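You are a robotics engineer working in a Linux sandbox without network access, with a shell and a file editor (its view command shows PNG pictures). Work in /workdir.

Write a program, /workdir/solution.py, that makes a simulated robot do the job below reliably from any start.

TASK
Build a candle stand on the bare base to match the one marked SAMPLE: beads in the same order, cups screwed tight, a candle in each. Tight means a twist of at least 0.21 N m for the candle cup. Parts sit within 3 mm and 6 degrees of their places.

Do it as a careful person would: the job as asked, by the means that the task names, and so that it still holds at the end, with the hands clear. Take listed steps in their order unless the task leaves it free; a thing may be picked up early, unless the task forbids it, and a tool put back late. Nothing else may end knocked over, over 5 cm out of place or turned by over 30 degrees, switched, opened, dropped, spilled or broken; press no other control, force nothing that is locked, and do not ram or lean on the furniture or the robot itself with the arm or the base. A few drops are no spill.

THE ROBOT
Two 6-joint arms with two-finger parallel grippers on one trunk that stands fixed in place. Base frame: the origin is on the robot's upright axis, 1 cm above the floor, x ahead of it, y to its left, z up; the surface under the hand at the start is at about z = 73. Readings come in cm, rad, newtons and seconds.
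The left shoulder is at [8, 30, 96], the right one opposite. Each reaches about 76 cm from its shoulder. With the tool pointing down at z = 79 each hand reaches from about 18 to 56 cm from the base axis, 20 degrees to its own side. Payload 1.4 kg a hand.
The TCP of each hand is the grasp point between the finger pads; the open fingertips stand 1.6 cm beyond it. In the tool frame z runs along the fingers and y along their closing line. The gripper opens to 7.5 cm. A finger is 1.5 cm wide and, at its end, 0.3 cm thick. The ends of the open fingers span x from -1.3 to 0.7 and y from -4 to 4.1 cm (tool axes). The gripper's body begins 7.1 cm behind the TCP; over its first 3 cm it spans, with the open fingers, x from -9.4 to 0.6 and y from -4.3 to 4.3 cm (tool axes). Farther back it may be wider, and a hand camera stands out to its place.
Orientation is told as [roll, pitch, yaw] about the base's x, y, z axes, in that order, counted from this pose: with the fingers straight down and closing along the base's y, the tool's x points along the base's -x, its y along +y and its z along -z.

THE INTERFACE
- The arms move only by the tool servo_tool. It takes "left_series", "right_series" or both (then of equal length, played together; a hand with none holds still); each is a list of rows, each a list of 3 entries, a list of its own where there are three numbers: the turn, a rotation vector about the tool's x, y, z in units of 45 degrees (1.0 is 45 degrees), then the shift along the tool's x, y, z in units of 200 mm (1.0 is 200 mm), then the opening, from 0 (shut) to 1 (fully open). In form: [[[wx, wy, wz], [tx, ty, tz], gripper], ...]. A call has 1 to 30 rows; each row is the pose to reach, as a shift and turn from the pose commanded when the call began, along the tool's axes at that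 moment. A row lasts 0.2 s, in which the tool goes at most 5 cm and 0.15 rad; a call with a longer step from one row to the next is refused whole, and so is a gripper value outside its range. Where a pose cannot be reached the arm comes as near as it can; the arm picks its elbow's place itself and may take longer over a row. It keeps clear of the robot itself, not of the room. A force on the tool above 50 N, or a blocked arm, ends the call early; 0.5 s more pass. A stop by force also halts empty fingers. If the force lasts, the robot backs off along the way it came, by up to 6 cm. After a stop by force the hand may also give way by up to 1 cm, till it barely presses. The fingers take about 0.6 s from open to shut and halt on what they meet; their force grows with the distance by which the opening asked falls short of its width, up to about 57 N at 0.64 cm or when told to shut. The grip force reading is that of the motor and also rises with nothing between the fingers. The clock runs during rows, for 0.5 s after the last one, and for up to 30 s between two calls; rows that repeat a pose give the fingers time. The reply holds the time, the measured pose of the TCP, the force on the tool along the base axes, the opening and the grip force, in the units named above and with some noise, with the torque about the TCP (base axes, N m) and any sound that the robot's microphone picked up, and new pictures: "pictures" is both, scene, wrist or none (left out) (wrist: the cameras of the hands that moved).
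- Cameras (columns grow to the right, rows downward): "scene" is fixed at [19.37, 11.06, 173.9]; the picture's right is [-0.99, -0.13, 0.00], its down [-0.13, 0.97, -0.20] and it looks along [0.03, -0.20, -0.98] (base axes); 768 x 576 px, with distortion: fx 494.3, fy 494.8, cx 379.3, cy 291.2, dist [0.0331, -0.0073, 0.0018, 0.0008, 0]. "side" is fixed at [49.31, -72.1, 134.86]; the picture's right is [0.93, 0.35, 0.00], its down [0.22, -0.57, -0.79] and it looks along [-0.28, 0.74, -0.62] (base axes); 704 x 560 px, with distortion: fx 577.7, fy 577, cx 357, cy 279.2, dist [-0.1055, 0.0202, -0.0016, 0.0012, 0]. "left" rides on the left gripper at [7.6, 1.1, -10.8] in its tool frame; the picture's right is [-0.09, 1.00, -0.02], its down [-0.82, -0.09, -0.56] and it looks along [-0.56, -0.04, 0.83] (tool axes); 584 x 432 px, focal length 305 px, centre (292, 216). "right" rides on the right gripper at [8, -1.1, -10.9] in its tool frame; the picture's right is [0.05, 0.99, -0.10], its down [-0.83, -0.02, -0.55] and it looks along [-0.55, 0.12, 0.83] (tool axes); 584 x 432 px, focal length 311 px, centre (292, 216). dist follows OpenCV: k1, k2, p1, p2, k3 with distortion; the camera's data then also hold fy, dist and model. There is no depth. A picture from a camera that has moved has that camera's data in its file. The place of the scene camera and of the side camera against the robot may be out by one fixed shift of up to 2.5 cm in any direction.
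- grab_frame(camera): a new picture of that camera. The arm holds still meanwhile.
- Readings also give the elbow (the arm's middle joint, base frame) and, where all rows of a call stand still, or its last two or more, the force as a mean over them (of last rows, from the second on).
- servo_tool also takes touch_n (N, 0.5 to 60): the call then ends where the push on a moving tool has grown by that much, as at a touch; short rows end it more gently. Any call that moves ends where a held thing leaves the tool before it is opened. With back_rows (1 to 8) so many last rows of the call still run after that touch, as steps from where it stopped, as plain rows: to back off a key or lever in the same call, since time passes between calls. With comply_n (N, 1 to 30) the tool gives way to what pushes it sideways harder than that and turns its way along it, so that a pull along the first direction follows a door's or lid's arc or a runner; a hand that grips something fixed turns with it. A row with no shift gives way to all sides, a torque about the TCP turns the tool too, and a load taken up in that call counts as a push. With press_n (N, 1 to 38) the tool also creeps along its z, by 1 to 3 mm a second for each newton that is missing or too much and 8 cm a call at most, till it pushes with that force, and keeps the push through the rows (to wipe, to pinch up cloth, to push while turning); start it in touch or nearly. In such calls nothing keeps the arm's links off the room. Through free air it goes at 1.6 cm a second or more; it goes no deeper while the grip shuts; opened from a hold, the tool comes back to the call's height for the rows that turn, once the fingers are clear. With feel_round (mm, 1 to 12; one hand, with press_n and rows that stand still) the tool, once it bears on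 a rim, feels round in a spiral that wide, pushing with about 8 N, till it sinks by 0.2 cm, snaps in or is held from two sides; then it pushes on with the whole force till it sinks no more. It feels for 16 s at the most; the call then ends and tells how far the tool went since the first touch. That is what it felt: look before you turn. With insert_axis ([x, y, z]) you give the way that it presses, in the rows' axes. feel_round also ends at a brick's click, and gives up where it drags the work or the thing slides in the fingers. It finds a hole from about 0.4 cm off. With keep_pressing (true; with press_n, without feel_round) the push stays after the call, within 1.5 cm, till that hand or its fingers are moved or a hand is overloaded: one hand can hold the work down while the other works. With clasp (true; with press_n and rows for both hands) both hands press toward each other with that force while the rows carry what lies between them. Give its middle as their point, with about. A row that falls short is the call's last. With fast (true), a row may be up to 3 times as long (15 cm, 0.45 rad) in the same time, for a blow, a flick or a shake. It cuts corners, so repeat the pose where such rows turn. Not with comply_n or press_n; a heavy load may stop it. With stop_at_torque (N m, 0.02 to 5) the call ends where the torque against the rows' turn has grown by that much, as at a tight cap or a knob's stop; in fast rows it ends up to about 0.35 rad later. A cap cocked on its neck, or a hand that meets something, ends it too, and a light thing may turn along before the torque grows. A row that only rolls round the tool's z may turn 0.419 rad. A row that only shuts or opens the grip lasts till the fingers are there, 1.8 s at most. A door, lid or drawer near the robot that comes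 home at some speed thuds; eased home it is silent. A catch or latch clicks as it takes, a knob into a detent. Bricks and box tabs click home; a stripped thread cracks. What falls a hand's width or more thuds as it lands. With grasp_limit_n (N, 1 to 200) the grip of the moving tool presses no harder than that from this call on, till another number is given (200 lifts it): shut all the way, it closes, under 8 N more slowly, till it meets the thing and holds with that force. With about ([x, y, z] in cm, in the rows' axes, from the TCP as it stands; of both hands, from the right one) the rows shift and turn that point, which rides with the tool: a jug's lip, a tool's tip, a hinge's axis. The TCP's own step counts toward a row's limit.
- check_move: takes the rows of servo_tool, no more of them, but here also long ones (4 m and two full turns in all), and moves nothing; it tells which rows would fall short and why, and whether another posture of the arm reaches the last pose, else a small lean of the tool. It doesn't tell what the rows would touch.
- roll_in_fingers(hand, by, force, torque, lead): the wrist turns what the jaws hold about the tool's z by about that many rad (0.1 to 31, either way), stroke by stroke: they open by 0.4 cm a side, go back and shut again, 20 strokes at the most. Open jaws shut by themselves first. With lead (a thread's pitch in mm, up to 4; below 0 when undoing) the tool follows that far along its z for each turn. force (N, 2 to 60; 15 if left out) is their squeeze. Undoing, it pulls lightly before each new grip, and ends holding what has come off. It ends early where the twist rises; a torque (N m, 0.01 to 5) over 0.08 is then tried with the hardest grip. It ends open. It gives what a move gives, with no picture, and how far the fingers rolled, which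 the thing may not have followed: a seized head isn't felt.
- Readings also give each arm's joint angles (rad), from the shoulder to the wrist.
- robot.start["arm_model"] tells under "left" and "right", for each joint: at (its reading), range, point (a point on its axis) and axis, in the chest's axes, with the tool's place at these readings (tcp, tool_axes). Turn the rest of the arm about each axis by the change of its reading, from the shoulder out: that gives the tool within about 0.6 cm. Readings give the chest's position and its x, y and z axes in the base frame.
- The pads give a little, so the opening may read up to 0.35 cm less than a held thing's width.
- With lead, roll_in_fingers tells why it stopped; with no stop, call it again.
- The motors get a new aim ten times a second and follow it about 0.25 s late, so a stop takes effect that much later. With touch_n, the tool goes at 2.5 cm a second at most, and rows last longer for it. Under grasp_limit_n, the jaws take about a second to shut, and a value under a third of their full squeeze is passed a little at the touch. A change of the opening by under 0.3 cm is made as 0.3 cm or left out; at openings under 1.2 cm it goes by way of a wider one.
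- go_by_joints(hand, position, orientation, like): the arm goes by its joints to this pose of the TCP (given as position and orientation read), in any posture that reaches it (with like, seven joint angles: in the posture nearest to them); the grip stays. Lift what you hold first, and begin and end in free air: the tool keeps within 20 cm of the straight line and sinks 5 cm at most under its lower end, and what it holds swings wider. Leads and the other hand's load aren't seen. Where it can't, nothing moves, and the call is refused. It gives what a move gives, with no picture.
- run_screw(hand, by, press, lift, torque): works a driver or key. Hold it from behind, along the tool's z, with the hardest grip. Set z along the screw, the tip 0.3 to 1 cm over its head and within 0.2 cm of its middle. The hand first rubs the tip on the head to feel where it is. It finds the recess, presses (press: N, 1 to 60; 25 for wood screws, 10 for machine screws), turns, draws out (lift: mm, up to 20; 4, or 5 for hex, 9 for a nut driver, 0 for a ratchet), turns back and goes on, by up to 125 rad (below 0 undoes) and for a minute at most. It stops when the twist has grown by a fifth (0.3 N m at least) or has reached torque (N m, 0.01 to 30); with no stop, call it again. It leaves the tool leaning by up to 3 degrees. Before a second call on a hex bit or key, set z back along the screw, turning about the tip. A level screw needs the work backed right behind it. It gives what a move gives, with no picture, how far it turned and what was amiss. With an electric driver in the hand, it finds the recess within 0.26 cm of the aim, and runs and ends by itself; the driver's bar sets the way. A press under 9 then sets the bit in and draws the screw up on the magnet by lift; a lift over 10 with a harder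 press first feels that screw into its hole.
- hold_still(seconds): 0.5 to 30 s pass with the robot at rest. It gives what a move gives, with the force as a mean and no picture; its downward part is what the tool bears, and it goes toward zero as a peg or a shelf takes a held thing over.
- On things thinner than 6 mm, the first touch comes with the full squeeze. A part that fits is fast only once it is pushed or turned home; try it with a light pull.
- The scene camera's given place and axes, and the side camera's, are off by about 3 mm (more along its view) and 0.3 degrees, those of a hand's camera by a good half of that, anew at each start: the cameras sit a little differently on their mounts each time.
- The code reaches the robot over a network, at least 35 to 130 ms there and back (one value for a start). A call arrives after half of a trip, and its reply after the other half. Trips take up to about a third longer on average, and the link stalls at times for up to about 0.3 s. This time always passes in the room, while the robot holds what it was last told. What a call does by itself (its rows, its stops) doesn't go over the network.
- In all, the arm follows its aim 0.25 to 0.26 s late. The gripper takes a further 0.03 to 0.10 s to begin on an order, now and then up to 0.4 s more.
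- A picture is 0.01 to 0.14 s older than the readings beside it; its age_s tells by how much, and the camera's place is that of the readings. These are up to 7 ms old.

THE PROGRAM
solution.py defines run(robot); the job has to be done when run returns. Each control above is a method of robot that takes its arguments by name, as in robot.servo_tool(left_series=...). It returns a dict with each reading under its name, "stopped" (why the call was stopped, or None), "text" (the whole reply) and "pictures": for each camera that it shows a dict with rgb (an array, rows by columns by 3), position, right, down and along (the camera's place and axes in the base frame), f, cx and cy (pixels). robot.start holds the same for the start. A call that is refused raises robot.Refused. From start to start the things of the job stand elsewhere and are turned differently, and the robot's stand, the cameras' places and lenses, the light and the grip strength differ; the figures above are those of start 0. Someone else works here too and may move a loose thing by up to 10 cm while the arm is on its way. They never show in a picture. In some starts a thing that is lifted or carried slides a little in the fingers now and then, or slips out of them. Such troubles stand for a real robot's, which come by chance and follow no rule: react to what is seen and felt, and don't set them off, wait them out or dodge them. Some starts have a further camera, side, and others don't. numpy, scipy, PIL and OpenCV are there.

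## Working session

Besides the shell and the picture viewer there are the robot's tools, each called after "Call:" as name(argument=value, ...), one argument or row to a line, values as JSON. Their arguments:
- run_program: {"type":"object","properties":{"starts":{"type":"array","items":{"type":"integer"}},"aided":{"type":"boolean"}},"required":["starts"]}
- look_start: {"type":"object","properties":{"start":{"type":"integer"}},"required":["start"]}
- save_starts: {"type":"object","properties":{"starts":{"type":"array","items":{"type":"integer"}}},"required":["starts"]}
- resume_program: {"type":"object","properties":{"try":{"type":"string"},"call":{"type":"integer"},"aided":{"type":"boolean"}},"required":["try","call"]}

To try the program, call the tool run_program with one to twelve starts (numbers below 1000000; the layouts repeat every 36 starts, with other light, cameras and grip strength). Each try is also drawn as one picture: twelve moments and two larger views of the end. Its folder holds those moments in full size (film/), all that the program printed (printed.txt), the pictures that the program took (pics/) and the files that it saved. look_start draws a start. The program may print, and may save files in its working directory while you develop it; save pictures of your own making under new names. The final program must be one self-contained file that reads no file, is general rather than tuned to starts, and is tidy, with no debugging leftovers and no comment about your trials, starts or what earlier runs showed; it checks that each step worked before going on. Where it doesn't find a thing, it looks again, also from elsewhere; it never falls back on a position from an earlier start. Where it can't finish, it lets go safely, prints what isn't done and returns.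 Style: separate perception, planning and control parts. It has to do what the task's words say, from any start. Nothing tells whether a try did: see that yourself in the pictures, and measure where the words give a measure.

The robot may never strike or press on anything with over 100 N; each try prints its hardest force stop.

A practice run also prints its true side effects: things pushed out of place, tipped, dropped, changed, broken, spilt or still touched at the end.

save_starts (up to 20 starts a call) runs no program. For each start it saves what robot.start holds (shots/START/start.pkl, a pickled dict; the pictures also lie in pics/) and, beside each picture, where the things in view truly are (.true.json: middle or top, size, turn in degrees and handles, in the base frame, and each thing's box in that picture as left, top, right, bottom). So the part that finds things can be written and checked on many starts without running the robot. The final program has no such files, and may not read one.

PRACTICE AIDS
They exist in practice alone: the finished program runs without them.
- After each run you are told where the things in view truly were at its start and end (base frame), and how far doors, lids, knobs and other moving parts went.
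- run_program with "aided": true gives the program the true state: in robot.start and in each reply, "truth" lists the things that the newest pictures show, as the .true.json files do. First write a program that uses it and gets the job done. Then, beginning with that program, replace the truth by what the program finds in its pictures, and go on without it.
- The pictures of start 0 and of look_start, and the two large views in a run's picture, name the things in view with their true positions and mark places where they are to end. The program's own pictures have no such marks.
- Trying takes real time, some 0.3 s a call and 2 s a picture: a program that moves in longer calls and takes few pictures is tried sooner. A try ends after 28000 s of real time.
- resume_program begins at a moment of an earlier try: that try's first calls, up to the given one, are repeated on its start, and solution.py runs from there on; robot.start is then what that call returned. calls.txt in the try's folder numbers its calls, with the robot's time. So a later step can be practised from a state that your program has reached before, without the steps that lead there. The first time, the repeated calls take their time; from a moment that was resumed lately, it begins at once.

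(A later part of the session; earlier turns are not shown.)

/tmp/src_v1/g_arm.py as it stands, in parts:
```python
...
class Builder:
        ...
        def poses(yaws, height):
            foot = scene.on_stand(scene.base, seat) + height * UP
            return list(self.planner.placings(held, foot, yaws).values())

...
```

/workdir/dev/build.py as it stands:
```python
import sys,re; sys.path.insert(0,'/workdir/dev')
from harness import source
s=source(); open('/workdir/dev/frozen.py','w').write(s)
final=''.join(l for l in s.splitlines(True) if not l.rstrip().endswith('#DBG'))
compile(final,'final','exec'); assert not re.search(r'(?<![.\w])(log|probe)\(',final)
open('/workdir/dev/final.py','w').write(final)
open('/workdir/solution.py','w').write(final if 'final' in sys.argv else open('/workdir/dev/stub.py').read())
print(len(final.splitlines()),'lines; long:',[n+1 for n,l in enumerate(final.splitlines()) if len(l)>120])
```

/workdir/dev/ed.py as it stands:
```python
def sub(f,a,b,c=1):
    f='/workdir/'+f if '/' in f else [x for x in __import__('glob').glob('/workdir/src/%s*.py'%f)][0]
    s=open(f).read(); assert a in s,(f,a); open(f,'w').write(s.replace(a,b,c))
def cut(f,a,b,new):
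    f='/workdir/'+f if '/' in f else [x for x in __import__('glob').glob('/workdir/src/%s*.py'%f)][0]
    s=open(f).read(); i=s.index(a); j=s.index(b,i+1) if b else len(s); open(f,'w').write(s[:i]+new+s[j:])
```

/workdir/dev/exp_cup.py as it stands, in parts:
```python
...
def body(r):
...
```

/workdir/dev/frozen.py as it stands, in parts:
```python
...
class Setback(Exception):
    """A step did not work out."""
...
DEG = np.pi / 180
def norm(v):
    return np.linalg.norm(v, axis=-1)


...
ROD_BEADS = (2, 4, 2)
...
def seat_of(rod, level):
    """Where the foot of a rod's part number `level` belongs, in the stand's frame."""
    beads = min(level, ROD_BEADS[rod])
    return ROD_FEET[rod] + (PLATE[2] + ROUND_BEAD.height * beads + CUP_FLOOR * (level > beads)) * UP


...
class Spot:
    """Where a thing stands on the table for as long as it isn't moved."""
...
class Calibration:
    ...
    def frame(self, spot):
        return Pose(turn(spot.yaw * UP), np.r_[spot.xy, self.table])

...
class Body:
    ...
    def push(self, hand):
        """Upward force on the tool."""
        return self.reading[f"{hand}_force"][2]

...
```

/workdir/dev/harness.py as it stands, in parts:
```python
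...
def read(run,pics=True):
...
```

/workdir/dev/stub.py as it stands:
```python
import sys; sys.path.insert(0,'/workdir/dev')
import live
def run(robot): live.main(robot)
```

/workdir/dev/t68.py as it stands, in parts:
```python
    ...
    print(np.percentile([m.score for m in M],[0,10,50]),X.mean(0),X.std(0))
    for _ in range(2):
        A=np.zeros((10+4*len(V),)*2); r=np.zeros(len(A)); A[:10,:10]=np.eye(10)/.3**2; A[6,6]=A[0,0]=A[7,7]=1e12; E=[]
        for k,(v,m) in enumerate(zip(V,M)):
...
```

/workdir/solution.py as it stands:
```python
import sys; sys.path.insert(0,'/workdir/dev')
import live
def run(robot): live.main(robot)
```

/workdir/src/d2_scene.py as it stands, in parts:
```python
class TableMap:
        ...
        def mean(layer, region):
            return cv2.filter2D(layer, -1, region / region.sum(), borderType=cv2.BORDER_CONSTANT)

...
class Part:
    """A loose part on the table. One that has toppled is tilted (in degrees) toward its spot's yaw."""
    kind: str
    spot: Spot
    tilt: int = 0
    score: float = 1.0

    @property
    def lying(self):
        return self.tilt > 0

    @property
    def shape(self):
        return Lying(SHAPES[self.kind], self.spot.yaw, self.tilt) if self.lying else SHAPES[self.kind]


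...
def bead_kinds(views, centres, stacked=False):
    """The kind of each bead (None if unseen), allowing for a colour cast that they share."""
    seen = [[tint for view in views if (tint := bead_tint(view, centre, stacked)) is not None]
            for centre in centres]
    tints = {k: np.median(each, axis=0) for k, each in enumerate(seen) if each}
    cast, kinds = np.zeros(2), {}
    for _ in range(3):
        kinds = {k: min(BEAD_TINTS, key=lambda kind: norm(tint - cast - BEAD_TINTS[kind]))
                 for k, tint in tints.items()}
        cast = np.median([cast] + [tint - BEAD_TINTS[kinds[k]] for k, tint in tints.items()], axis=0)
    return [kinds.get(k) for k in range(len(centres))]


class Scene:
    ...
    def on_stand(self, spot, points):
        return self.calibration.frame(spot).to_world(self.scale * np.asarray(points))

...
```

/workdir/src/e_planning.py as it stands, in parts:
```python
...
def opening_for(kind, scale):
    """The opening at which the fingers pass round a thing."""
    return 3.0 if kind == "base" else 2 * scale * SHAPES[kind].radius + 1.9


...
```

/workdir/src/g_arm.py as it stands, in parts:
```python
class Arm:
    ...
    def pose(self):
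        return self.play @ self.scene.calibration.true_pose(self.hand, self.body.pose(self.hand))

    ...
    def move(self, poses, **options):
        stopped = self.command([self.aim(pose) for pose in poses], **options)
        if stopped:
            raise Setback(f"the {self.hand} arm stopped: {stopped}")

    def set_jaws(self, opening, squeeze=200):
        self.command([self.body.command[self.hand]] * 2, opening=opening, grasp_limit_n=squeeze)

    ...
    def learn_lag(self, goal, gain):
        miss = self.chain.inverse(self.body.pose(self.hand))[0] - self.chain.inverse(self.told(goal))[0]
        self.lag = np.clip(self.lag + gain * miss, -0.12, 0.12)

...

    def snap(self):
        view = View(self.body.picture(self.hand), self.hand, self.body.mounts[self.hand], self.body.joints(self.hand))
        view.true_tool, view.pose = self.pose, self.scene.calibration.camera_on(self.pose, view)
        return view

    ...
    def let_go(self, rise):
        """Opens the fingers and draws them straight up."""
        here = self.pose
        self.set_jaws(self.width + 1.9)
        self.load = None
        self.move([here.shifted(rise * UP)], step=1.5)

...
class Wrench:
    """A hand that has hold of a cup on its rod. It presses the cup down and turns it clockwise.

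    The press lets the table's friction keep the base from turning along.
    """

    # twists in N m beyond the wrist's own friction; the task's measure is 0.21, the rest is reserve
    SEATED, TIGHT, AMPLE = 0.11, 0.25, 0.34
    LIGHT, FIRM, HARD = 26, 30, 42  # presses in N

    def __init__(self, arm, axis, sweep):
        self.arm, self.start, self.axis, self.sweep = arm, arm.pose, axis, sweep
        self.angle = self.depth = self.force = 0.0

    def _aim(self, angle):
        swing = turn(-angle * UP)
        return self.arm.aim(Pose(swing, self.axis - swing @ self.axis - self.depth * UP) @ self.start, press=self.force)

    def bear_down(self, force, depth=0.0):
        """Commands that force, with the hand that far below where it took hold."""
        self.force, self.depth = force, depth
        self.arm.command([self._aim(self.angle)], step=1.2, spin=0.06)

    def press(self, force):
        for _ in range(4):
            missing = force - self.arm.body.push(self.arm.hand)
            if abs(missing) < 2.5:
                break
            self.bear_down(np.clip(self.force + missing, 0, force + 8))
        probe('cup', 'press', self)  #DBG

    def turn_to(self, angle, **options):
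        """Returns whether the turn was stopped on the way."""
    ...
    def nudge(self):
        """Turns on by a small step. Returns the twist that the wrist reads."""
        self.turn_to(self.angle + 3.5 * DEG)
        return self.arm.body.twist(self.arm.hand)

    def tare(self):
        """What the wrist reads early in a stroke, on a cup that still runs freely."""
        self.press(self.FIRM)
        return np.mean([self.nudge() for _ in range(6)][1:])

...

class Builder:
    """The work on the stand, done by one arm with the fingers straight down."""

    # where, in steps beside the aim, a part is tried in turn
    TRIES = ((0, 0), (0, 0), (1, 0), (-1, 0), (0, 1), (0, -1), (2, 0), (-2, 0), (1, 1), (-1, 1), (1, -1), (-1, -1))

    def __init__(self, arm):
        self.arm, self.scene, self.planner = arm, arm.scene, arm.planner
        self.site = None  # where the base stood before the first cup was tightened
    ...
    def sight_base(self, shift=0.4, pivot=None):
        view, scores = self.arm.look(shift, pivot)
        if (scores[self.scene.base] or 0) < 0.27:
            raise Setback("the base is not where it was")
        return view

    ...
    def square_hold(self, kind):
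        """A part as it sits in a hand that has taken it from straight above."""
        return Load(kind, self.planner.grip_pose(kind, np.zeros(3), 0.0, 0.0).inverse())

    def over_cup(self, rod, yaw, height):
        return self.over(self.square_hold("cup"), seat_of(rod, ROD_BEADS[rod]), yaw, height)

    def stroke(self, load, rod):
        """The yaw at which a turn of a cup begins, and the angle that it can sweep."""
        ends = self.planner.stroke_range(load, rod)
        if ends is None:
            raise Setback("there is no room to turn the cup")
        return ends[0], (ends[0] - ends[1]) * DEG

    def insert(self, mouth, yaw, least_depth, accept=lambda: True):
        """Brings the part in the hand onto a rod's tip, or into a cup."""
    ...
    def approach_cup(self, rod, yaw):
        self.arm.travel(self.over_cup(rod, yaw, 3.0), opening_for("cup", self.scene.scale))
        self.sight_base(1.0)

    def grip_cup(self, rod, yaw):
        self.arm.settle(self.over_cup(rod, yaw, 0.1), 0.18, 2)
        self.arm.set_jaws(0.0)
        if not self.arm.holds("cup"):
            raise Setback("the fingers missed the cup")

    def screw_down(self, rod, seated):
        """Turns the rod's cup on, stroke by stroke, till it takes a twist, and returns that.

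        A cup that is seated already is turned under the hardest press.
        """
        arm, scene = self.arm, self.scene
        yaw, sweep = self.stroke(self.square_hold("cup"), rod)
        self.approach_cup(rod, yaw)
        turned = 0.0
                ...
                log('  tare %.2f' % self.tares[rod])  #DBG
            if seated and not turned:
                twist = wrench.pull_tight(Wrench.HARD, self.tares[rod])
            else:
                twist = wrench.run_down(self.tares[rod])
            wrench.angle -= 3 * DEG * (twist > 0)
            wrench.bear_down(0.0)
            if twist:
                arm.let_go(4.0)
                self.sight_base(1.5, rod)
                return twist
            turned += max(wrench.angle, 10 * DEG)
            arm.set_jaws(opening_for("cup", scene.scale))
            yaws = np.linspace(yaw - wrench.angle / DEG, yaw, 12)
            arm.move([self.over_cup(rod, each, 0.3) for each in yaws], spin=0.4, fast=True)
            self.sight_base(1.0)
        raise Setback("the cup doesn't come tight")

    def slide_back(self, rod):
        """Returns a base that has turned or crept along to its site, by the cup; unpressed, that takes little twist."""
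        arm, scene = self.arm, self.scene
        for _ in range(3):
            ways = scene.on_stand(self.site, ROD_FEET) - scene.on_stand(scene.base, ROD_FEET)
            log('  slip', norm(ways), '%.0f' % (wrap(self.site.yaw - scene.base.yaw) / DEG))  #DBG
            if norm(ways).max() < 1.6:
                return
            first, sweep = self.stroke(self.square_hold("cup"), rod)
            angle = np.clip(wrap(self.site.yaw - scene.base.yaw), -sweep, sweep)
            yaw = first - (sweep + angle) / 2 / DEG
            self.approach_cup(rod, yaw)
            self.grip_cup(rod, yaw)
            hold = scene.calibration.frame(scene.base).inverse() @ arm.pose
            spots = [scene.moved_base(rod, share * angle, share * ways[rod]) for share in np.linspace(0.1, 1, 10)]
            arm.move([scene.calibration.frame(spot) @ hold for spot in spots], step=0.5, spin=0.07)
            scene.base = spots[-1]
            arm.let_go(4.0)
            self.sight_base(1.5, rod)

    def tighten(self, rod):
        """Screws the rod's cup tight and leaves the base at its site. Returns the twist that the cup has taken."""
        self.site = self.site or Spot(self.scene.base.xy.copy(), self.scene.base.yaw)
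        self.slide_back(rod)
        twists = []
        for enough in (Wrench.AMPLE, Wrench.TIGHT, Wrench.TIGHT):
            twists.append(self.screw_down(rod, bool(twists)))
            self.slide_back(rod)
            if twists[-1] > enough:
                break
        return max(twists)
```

```bash
cd /workdir && python3 - <<'EOF'
import glob,re,numpy as np
v=[]
for f in sorted(glob.glob('runs/02[5-9]*/out.txt')+glob.glob('runs/0[34]*/out.txt')):
    for l in open(f):
        m=re.match(r'\s+cup #(\d+) (\w+) (\S+) d (\S+) dz (\S+) \[(.*?)\]',l)
        if m and m[4]=='0.0':
            F=float(m[6].split(',')[2]); v.append((-float(m[5])-0.035*max(F,0),f[5:-8],m[1],F))
x=np.array([a[0] for a in v]); print(len(x),np.histogram(x,[-2,-.4,-.2,0,.2,.4,.6,.8,1,1.5,2,9])[0])
seen=set()
for a in v:
    if a[0]>0.6 and a[1] not in seen: seen.add(a[1]); print('%.2f'%a[0],*a[1:])
EOF
python3 - <<'EOF'
import sys; sys.path.insert(0,'/workdir/dev')
from ed import *
sub('g_','''    LIGHT, FIRM, HARD = 26, 30, 42  # presses in N
''','')
sub('g_','''    def _aim(self, angle):''','''    @property
    def slide(self):
        """How far the fingers have slid down the cup, or 0. The arm's own give under the press doesn't count."""
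        way = self.start.p[2] - self.arm.pose.p[2] - 0.035 * self.arm.body.push(self.arm.hand)
        return way if way > 1.0 else 0.0

    def _aim(self, angle):''')
cut('g_','    def tare(self):','class Builder:','''    def tare(self, force):
        """What the wrist reads early in a stroke, on a cup that still runs freely."""
        self.press(force)
        return np.mean([self.nudge() for _ in range(6)][1:])

    def run_down(self, force):
        """Turns the cup on till the sweep ends or the twist rises. Returns whether there is room left for a pull."""
        self.press(force)
        if not self.turn_to(self.sweep, stop_at_torque=0.14):
            self.arm.idle_twists.append(self.arm.body.twist(self.arm.hand))
        return self.sweep - self.angle > 32 * DEG

    def pull_tight(self, force, tare):
        """Turns on in small steps till the twist is ample or grows no more. Returns it, or 0 if the cup is free."""
        friction = np.interp(self.angle / DEG, [10, 140], [tare, max(tare, np.median(self.arm.idle_twists))])
        self.press(force)
        twists = [0.0]
        while self.angle < self.sweep and len(twists) < 12:
            twist = self.nudge() - friction
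            if self.slide:
                break
            twists.append(twist)
            if (twist := max(np.mean(twists[-2:]), twist - 0.1)) > self.AMPLE:
                log('  twist %.2f friction %.2f' % (twist, friction))  #DBG
                return twist
            if len(twists) > 4 and np.mean(twists[-3:]) < self.SEATED:
                log('  twist %.2f friction %.2f' % (np.mean(twists[-3:]), friction))  #DBG
                return 0.0
            if len(twists) > 6 and np.mean(twists[-3:]) < np.mean(twists[-6:-3]) + 0.04:
                break
        log('  twist %.2f friction %.2f' % (np.mean(twists[-4:]), friction), 'slid' if self.slide else 'plateau')  #DBG
        return max(np.mean(twists[-4:]), 0.0)


''')
cut('g_','    def screw_down(','    def slide_back(','''    def screw_down(self, rod, force, seated):
        """Turns the rod's cup on, stroke by stroke, till it takes a twist or the fingers slide. Returns both."""
        arm, scene = self.arm, self.scene
        yaw, sweep = self.stroke(self.square_hold("cup"), rod)
        self.approach_cup(rod, yaw)
        turned = 0.0
        while turned < 1800 * DEG:
            self.grip_cup(rod, yaw)
            wrench, twist = Wrench(arm, scene.on_stand(scene.base, seat_of(rod, ROD_BEADS[rod])), sweep), 0.0
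            if rod not in self.tares:
                tare = wrench.tare(force)
                self.tares[rod] = np.median(arm.idle_twists) if wrench.slide else tare
                log('  tare %.2f' % self.tares[rod])  #DBG
            if (seated and not turned) or wrench.run_down(min(force - 4, 26)):
                twist = wrench.pull_tight(force, self.tares[rod])
            slide = wrench.slide
            wrench.angle -= 3 * DEG * (twist > 0)
            wrench.bear_down(0.0, slide)
            if twist or slide:
                arm.let_go(4.0 + slide)
                self.sight_base(1.5, rod)
                return twist, slide
            turned += max(wrench.angle, 10 * DEG)
            arm.set_jaws(opening_for("cup", scene.scale))
            yaws = np.linspace(yaw - wrench.angle / DEG, yaw, 12)
            arm.move([self.over_cup(rod, each, 0.3) for each in yaws], spin=0.4, fast=True)
            self.sight_base(1.0)
        raise Setback("the cup doesn't come tight")

''')
sub('g_','''        for _ in range(3):
            ways =''','''        for _ in range(2):
            ways =''')
cut('g_','            arm.move([scene.calibration.frame(spot) @ hold for spot','            arm.let_go(4.0)','''            arm.drag([scene.calibration.frame(spot) @ hold for spot in spots])
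            scene.base = spots[-1]
''')
sub('g_','''    def snap(self):''','''    def drag(self, poses):
        """Pulls what the hand holds over the table, leading it by as much as it hangs back."""
        unloaded = self.lag
        self.move(poses, step=0.5, spin=0.07)
        for _ in range(3):
            log('    drag', self.pose.p - poses[-1].p)  #DBG
            if norm((self.pose.p - poses[-1].p)[:2]) < 0.5:
                break
            self.learn_lag(poses[-1], 0.9)
            self.move(poses[-1:], step=0.5)
        self.lag = unloaded
        self.move([self.pose], step=0.5)

    def snap(self):''')
cut('g_','    def tighten(self, rod):',None,'''    def tighten(self, rod):
        """Screws the rod's cup tight and leaves the base at its site. Returns the twist that the cup has taken.

        The press (N) is raised where the base turns along, and eased where the fingers slide.
        """
        self.site = self.site or Spot(self.scene.base.xy.copy(), self.scene.base.yaw)
        self.slide_back(rod)
        best, force = 0.0, 30
        for enough in np.interp(range(6), [0, 2], [Wrench.AMPLE, Wrench.TIGHT]):
            twist, slide = self.screw_down(rod, force, best > Wrench.SEATED)
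            self.slide_back(rod)
            best, force = max(best, twist), np.clip(force + (-6 if slide else 6), 18, 42)
            if best > enough:
                break
        return best
''')
EOF
python3 dev/build.py; for s in 259 253 250; do grep -E "^step|^ADD 0 cup" runs/045_start$s/out.txt | grep -A2 "ADD 0 cup" | tr '\n' ';'; echo; done
```

```text
4140 [ 798 1613  937  496  164   51    5    7    8    4   57]
1.46 026_start18 562 23.4
0.61 026_start24 579 22.9
3.32 026_start27 349 24.6
1.92 028_start23 420 17.9
4.11 028_start31 366 22.1
0.75 040_start242 441 27.7
1.76 040_start246 656 21.1
4.15 045_start253 643 26.1
0.80 045_start254 672 29.5
3.32 045_start258 459 28.5
1.94 045_start259 366 17.7
2479 lines; long: []
ADD 0 cup left [33.53 33.41] t 543;step #352;step #353;
ADD 0 cup left [39.72 49.1 ] t 516;step #366;step #367;
ADD 0 cup left [24.67 40.61] t 478;step #325;step #326;
```

```bash
cd /workdir && python3 - <<'EOF'
import sys; sys.path.insert(0,'/workdir/dev')
from ed import *
sub('g_','if abs(missing) < 2.5:','if abs(missing) < 2.5 or self.slide:')
sub('g_','''        if not self.turn_to(self.sweep, stop_at_torque=0.14):''','''        if not self.slide and not self.turn_to(self.sweep, stop_at_torque=0.14):''')
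sub('g_','while self.angle < self.sweep and len(twists) < 12:','while self.angle < self.sweep and len(twists) < 12 and not self.slide:')
EOF
python3 dev/build.py; printf "045_start259 353\n045_start250 326\n045_start253 367\n" >> dev/resume.txt
cat > dev/tw.sh <<'EOF'
for d in runs/$1; do echo -n "${d#runs/}: "; grep -E "^  (twist|tare|slip)" $d/out.txt | awk '/tare/{printf "| t%s ",$2} /twist/{ if ($2>0.11||$5) printf "%s%s ",$2,substr($5,1,1); else printf "."} /slip/{gsub(/[\[\]]/," "); if ($2>1.6||$3>1.6||$4>1.6) printf "S "}'; echo; done
EOF
```

```text
2479 lines; long: []
```

Call:
resume_program(
  try="045_start259",
  call=353,
  aided=true,
)

```text
start 259: the program ran to its end; ended at 1295 s after 377 calls; force stops 0; side effects: none; picture: runs/046_start259/film.png
truly, at the start (base frame, cm): bare stand base middle [32.4, 4.5, 80.2], turned -27.0 degrees; crystal bead middle [22.6, -25.1, 75.9], turned -69.0 degrees; pearl bead middle [31.4, 17.9, 75.9], turned -25.0 degrees; wax candle middle [35.7, -8.3, 78.1], turned -111.0 degrees; metal bead middle [33.0, -19.9, 75.9], turned 148.0 degrees; pearl bead middle [22.0, -8.5, 75.9], turned 177.0 degrees; crystal bead middle [29.3, 41.9, 75.9], turned 116.0 degrees; metal bead middle [49.2, 4.7, 75.9], turned -165.0 degrees; wax candle middle [47.4, -3.1, 78.1], turned 134.0 degrees; crystal bead middle [35.3, 24.7, 75.9], turned 58.0 degrees; pearl bead middle [44.2, 22.7, 75.9], turned 175.0 degrees; wax candle middle [41.0, -16.2, 78.1], turned -24.0 degrees; candle cup middle [45.4, 30.2, 76.2], turned -56.0 degrees; candle cup middle [34.4, 33.6, 76.2], turned -17.0 degrees; candle cup middle [54.1, 10.4, 76.2], turned 89.0 degrees; sample candle stand middle [59.6, -13.6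, 83.7], turned -78.0 degrees
truly, at the end (base frame, cm): bare stand base middle [32.2, 4.8, 80.2], turned -28.0 degrees; crystal bead middle [32.2, 4.8, 81.8], turned -19.0 degrees; pearl bead middle [39.6, 0.9, 79.7], turned -42.0 degrees; wax candle middle [39.6, 0.9, 85.2], turned -54.0 degrees; metal bead middle [32.2, 4.8, 83.8], turned -66.0 degrees; pearl bead middle [32.1, 4.8, 79.7], turned -153.0 degrees; crystal bead middle [39.6, 0.9, 77.6], turned 60.0 degrees; metal bead middle [32.2, 4.9, 77.6], turned 134.0 degrees; wax candle middle [24.9, 8.8, 85.2], turned -129.0 degrees; crystal bead middle [24.9, 8.7, 77.6], turned 108.0 degrees; pearl bead middle [24.9, 8.7, 79.7], turned 88.0 degrees; wax candle middle [32.3, 4.8, 89.3], turned -54.0 degrees; candle cup middle [24.9, 8.7, 82.0], turned 111.0 degrees; candle cup middle [39.6, 0.9, 82.0], turned -172.0 degrees; candle cup middle [32.2, 4.8, 86.2], turned 31.0 degrees; earring box middle [45.7, 53.6, 75.8], turned -50.0 degrees
truly, parts that move: pink mailer right inner wall turns from 90 (shut) to 0 (open) degrees: 0 at the start, 0 to 0 on the way, 0 at the end
Done: the stand matches the sample.
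```

Call:
resume_program(
  try="045_start250",
  call=326,
  aided=true,
)

```text
start 250: the program ran to its end; ended at 1571 s after 556 calls; force stops 0; side effects: none; picture: runs/047_start250/film.png
truly, at the start (base frame, cm): bare stand base middle [40.8, 4.7, 79.9], turned 64.0 degrees; crystal bead middle [32.7, -11.7, 75.6], turned 133.0 degrees; pearl bead middle [23.6, -25.0, 75.6], turned -22.0 degrees; wax candle middle [40.5, -21.2, 77.8], turned 13.0 degrees; metal bead middle [38.6, 35.2, 75.6], turned 111.0 degrees; pearl bead middle [62.1, 23.1, 75.6], turned 108.0 degrees; crystal bead middle [27.9, 6.7, 75.6], turned 74.0 degrees; metal bead middle [43.9, 27.6, 75.6], turned 174.0 degrees; wax candle middle [27.4, -16.6, 77.8], turned -108.0 degrees; crystal bead middle [29.0, 25.5, 75.6], turned 163.0 degrees; pearl bead middle [53.2, 7.5, 75.6], turned -41.0 degrees; wax candle middle [31.6, -26.1, 77.8], turned 171.0 degrees; candle cup middle [22.0, -8.0, 75.9], turned -31.0 degrees; candle cup middle [29.5, 17.7, 75.9], turned -73.0 degrees; candle cup middle [25.9, 40.3, 75.9], turned 77.0 degrees
truly, at the end (base frame, cm): bare stand base middle [41.1, 5.2, 79.9], turned 64.0 degrees; crystal bead middle [41.1, 5.1, 81.5], turned 95.0 degrees; pearl bead middle [41.0, 5.2, 79.4], turned 142.0 degrees; wax candle middle [44.7, 12.7, 84.8], turned 17.0 degrees; metal bead middle [41.1, 5.2, 77.3], turned 65.0 degrees; pearl bead middle [44.7, 12.6, 79.4], turned 56.0 degrees; crystal bead middle [44.7, 12.7, 77.3], turned 97.0 degrees; metal bead middle [41.1, 5.1, 83.5], turned 140.0 degrees; wax candle middle [37.5, -2.3, 84.8], turned -164.0 degrees; crystal bead middle [37.5, -2.3, 77.3], turned 127.0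 degrees; pearl bead middle [37.4, -2.3, 79.4], turned 11.0 degrees; wax candle middle [41.1, 5.2, 89.0], turned -125.0 degrees; candle cup middle [41.1, 5.2, 85.8], turned 17.0 degrees; candle cup middle [44.7, 12.6, 81.7], turned -54.0 degrees; candle cup middle [37.4, -2.3, 81.7], turned -65.0 degrees; earring box middle [36.8, 56.2, 75.4], turned -115.0 degrees
truly, parts that move: pink mailer right inner wall turns from 90 (shut) to 0 (open) degrees: 0 at the start, 0 to 0 on the way, 0 at the end
Done: the stand matches the sample.
```

```bash
cd /workdir && bash dev/tw.sh '04[67]*'; grep -h -E "drag|slip" runs/046*/out.txt runs/047*/out.txt | tr -s ' ' | tr '\n' ';'
```

```text
046_start259: | t0.10 0.00s 0.39 | t0.07 0.36 | t0.07 0.34 
047_start250: | t0.06 0.26p S 0.31p S | t0.02 ...0.24p S 0.37 | t0.06 .....0.38 S 
 slip [0. 0. 0.] 0; slip [0.06 0.05 0.05] -0; slip [0.06 0.06 0.07] 0; slip [0.07 0.08 0.1 ] 0; slip [0.21 0.26 0.35] 1; slip [0.37 0.4 0.44] 1; slip [0.39 0.42 0.46] 1; slip [0.34 0.38 0.43] 1; slip [0. 0. 0.] 0; slip [2.15 1.97 3.07] 12; drag [ 0.27 0.43 -0.03]; drag [0.16 0.25 0.01]; slip [0.56 0.55 0.55] -0; slip [1.17 2.5 4.51] 15; drag [0.04 0.23 0. ]; slip [0.22 0.19 0.3 ] 1; slip [0.16 0.18 0.32] 1; slip [4.58 3.18 1.92] 10; drag [0.2 0.46 0. ]; drag [ 0.13 0.11 -0.01]; slip [0.58 0.58 0.59] -0; slip [0.64 0.61 0.6 ] 1; slip [1.05 0.99 0.95] 1; slip [1.85 2.11 2.38] -2; drag [-0.1 0.58 -0.02]; drag [-0.03 0.04 -0.02]; slip [0.35 0.35 0.35] 0;
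```

```bash
cd /workdir && python3 dev/build.py final && (python3 -m pyflakes solution.py 2>&1 | head); sed -n 1,40p solution.py; grep -n -i -E "open\(|pickle|truth|/workdir|DBG|debug|TODO|earlier run|trial|start [0-9]" solution.py; grep -n "print(" solution.py; python3 - <<'EOF'
import ast,re,collections
s=open('/workdir/solution.py').read(); t=ast.parse(s)
names=[n.name for n in ast.walk(t) if isinstance(n,(ast.FunctionDef,ast.ClassDef))]+[x.id for n in t.body if isinstance(n,ast.Assign) for x in ast.walk(n.targets[0]) if isinstance(x,ast.Name)]
print('unused:',[n for n in set(names) if len(re.findall(r'\b%s\b'%n,s))<2 and not n.startswith('__')])
EOF
sed -n '/^class Wrench/,/def has_caught/p' solution.py
```

```text
2479 lines; long: []
python3.13: No module named pyflakes
"""Builds a candle stand like the sample: threads the beads, screws on the cups, sets the candles.

The file has four parts: geometry, perception, planning and control. Lengths are in cm and
angles in radians, in the robot's base frame unless a name says otherwise.
"""
import collections
import contextlib
import copy
import functools
import itertools
import re
from dataclasses import dataclass, replace

import cv2
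import numpy as np
from scipy import ndimage
from scipy.cluster.hierarchy import fclusterdata
from scipy.spatial.distance import cdist
from scipy.spatial.transform import Rotation


class Setback(Exception):
    """A step did not work out."""


# ======================================================================================
# Geometry
# ======================================================================================

HANDS = ("left", "right")
UP = np.array([0.0, 0.0, 1.0])
TOOL_DOWN = np.diag([-1.0, 1.0, -1.0])
JOINTS = [0, 1, 3, 4, 5, 6]  # the readings hold an unused third joint
FULL_OPENING = 7.5
DEG = np.pi / 180


def norm(v):
    return np.linalg.norm(v, axis=-1)

2456:                print(f"Looking again: {setback}.")
2469:            print("Not done: nothing was built, as the base and the sample could not be made out.")
2471:            print("Not done: " + ", ".join(f"{step} (rod {rod + 1})" for rod, step in self.steps_left()) + ".")
2473:            print(f"Not done for certain: the base turned along at {min(self.twists.values()):.2f} N m on one cup.")
2475:            print("Done: the stand matches the sample.")
unused: []
class Wrench:
    """A hand that has hold of a cup on its rod. It presses the cup down and turns it clockwise.

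    The press lets the table's friction keep the base from turning along.
    """

    # twists in N m beyond the wrist's own friction; the task's measure is 0.21, the rest is reserve
    SEATED, TIGHT, AMPLE = 0.11, 0.25, 0.34

    def __init__(self, arm, axis, sweep):
        self.arm, self.start, self.axis, self.sweep = arm, arm.pose, axis, sweep
        self.angle = self.depth = self.force = 0.0

    @property
    def slide(self):
        """How far the fingers have slid down the cup, or 0. The arm's own give under the press doesn't count."""
        way = self.start.p[2] - self.arm.pose.p[2] - 0.035 * self.arm.body.push(self.arm.hand)
        return way if way > 1.0 else 0.0

    def _aim(self, angle):
        swing = turn(-angle * UP)
        return self.arm.aim(Pose(swing, self.axis - swing @ self.axis - self.depth * UP) @ self.start, press=self.force)

    def bear_down(self, force, depth=0.0):
        """Commands that force, with the hand that far below where it took hold."""
        self.force, self.depth = force, depth
        self.arm.command([self._aim(self.angle)], step=1.2, spin=0.06)

    def press(self, force):
        for _ in range(4):
            missing = force - self.arm.body.push(self.arm.hand)
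            if abs(missing) < 2.5 or self.slide:
                break
            self.bear_down(np.clip(self.force + missing, 0, force + 8))

    def turn_to(self, angle, **options):
        """Returns whether the turn was stopped on the way."""
        angles = np.linspace(self.angle, angle, min(int(abs(angle - self.angle) / 0.11) + 2, Body.MOST_ROWS + 1))
        stopped = self.arm.command([self._aim(each) for each in angles[1:]], **options)
        turned = angle_about(UP, self.arm.pose.R[:, 0], self.start.R[:, 0])
        self.angle = wrap(turned - np.pi / 2) + np.pi / 2 if stopped else angle
        if stopped:
            self.bear_down(self.force, self.depth)
        return bool(stopped)

    def has_caught(self):
```

```bash
cd /workdir && python3 - <<'EOF'
import sys; sys.path.insert(0,'/workdir/dev')
from ed import *
sub('h_','''the base turned along at {min(self.twists.values()):.2f} N m on one cup.''','''one cup took a twist of only {min(self.twists.values()):.2f} N m.''')
EOF
python3 dev/build.py final && cp solution.py dev/final_v3.py
```

```text
2479 lines; long: []
```

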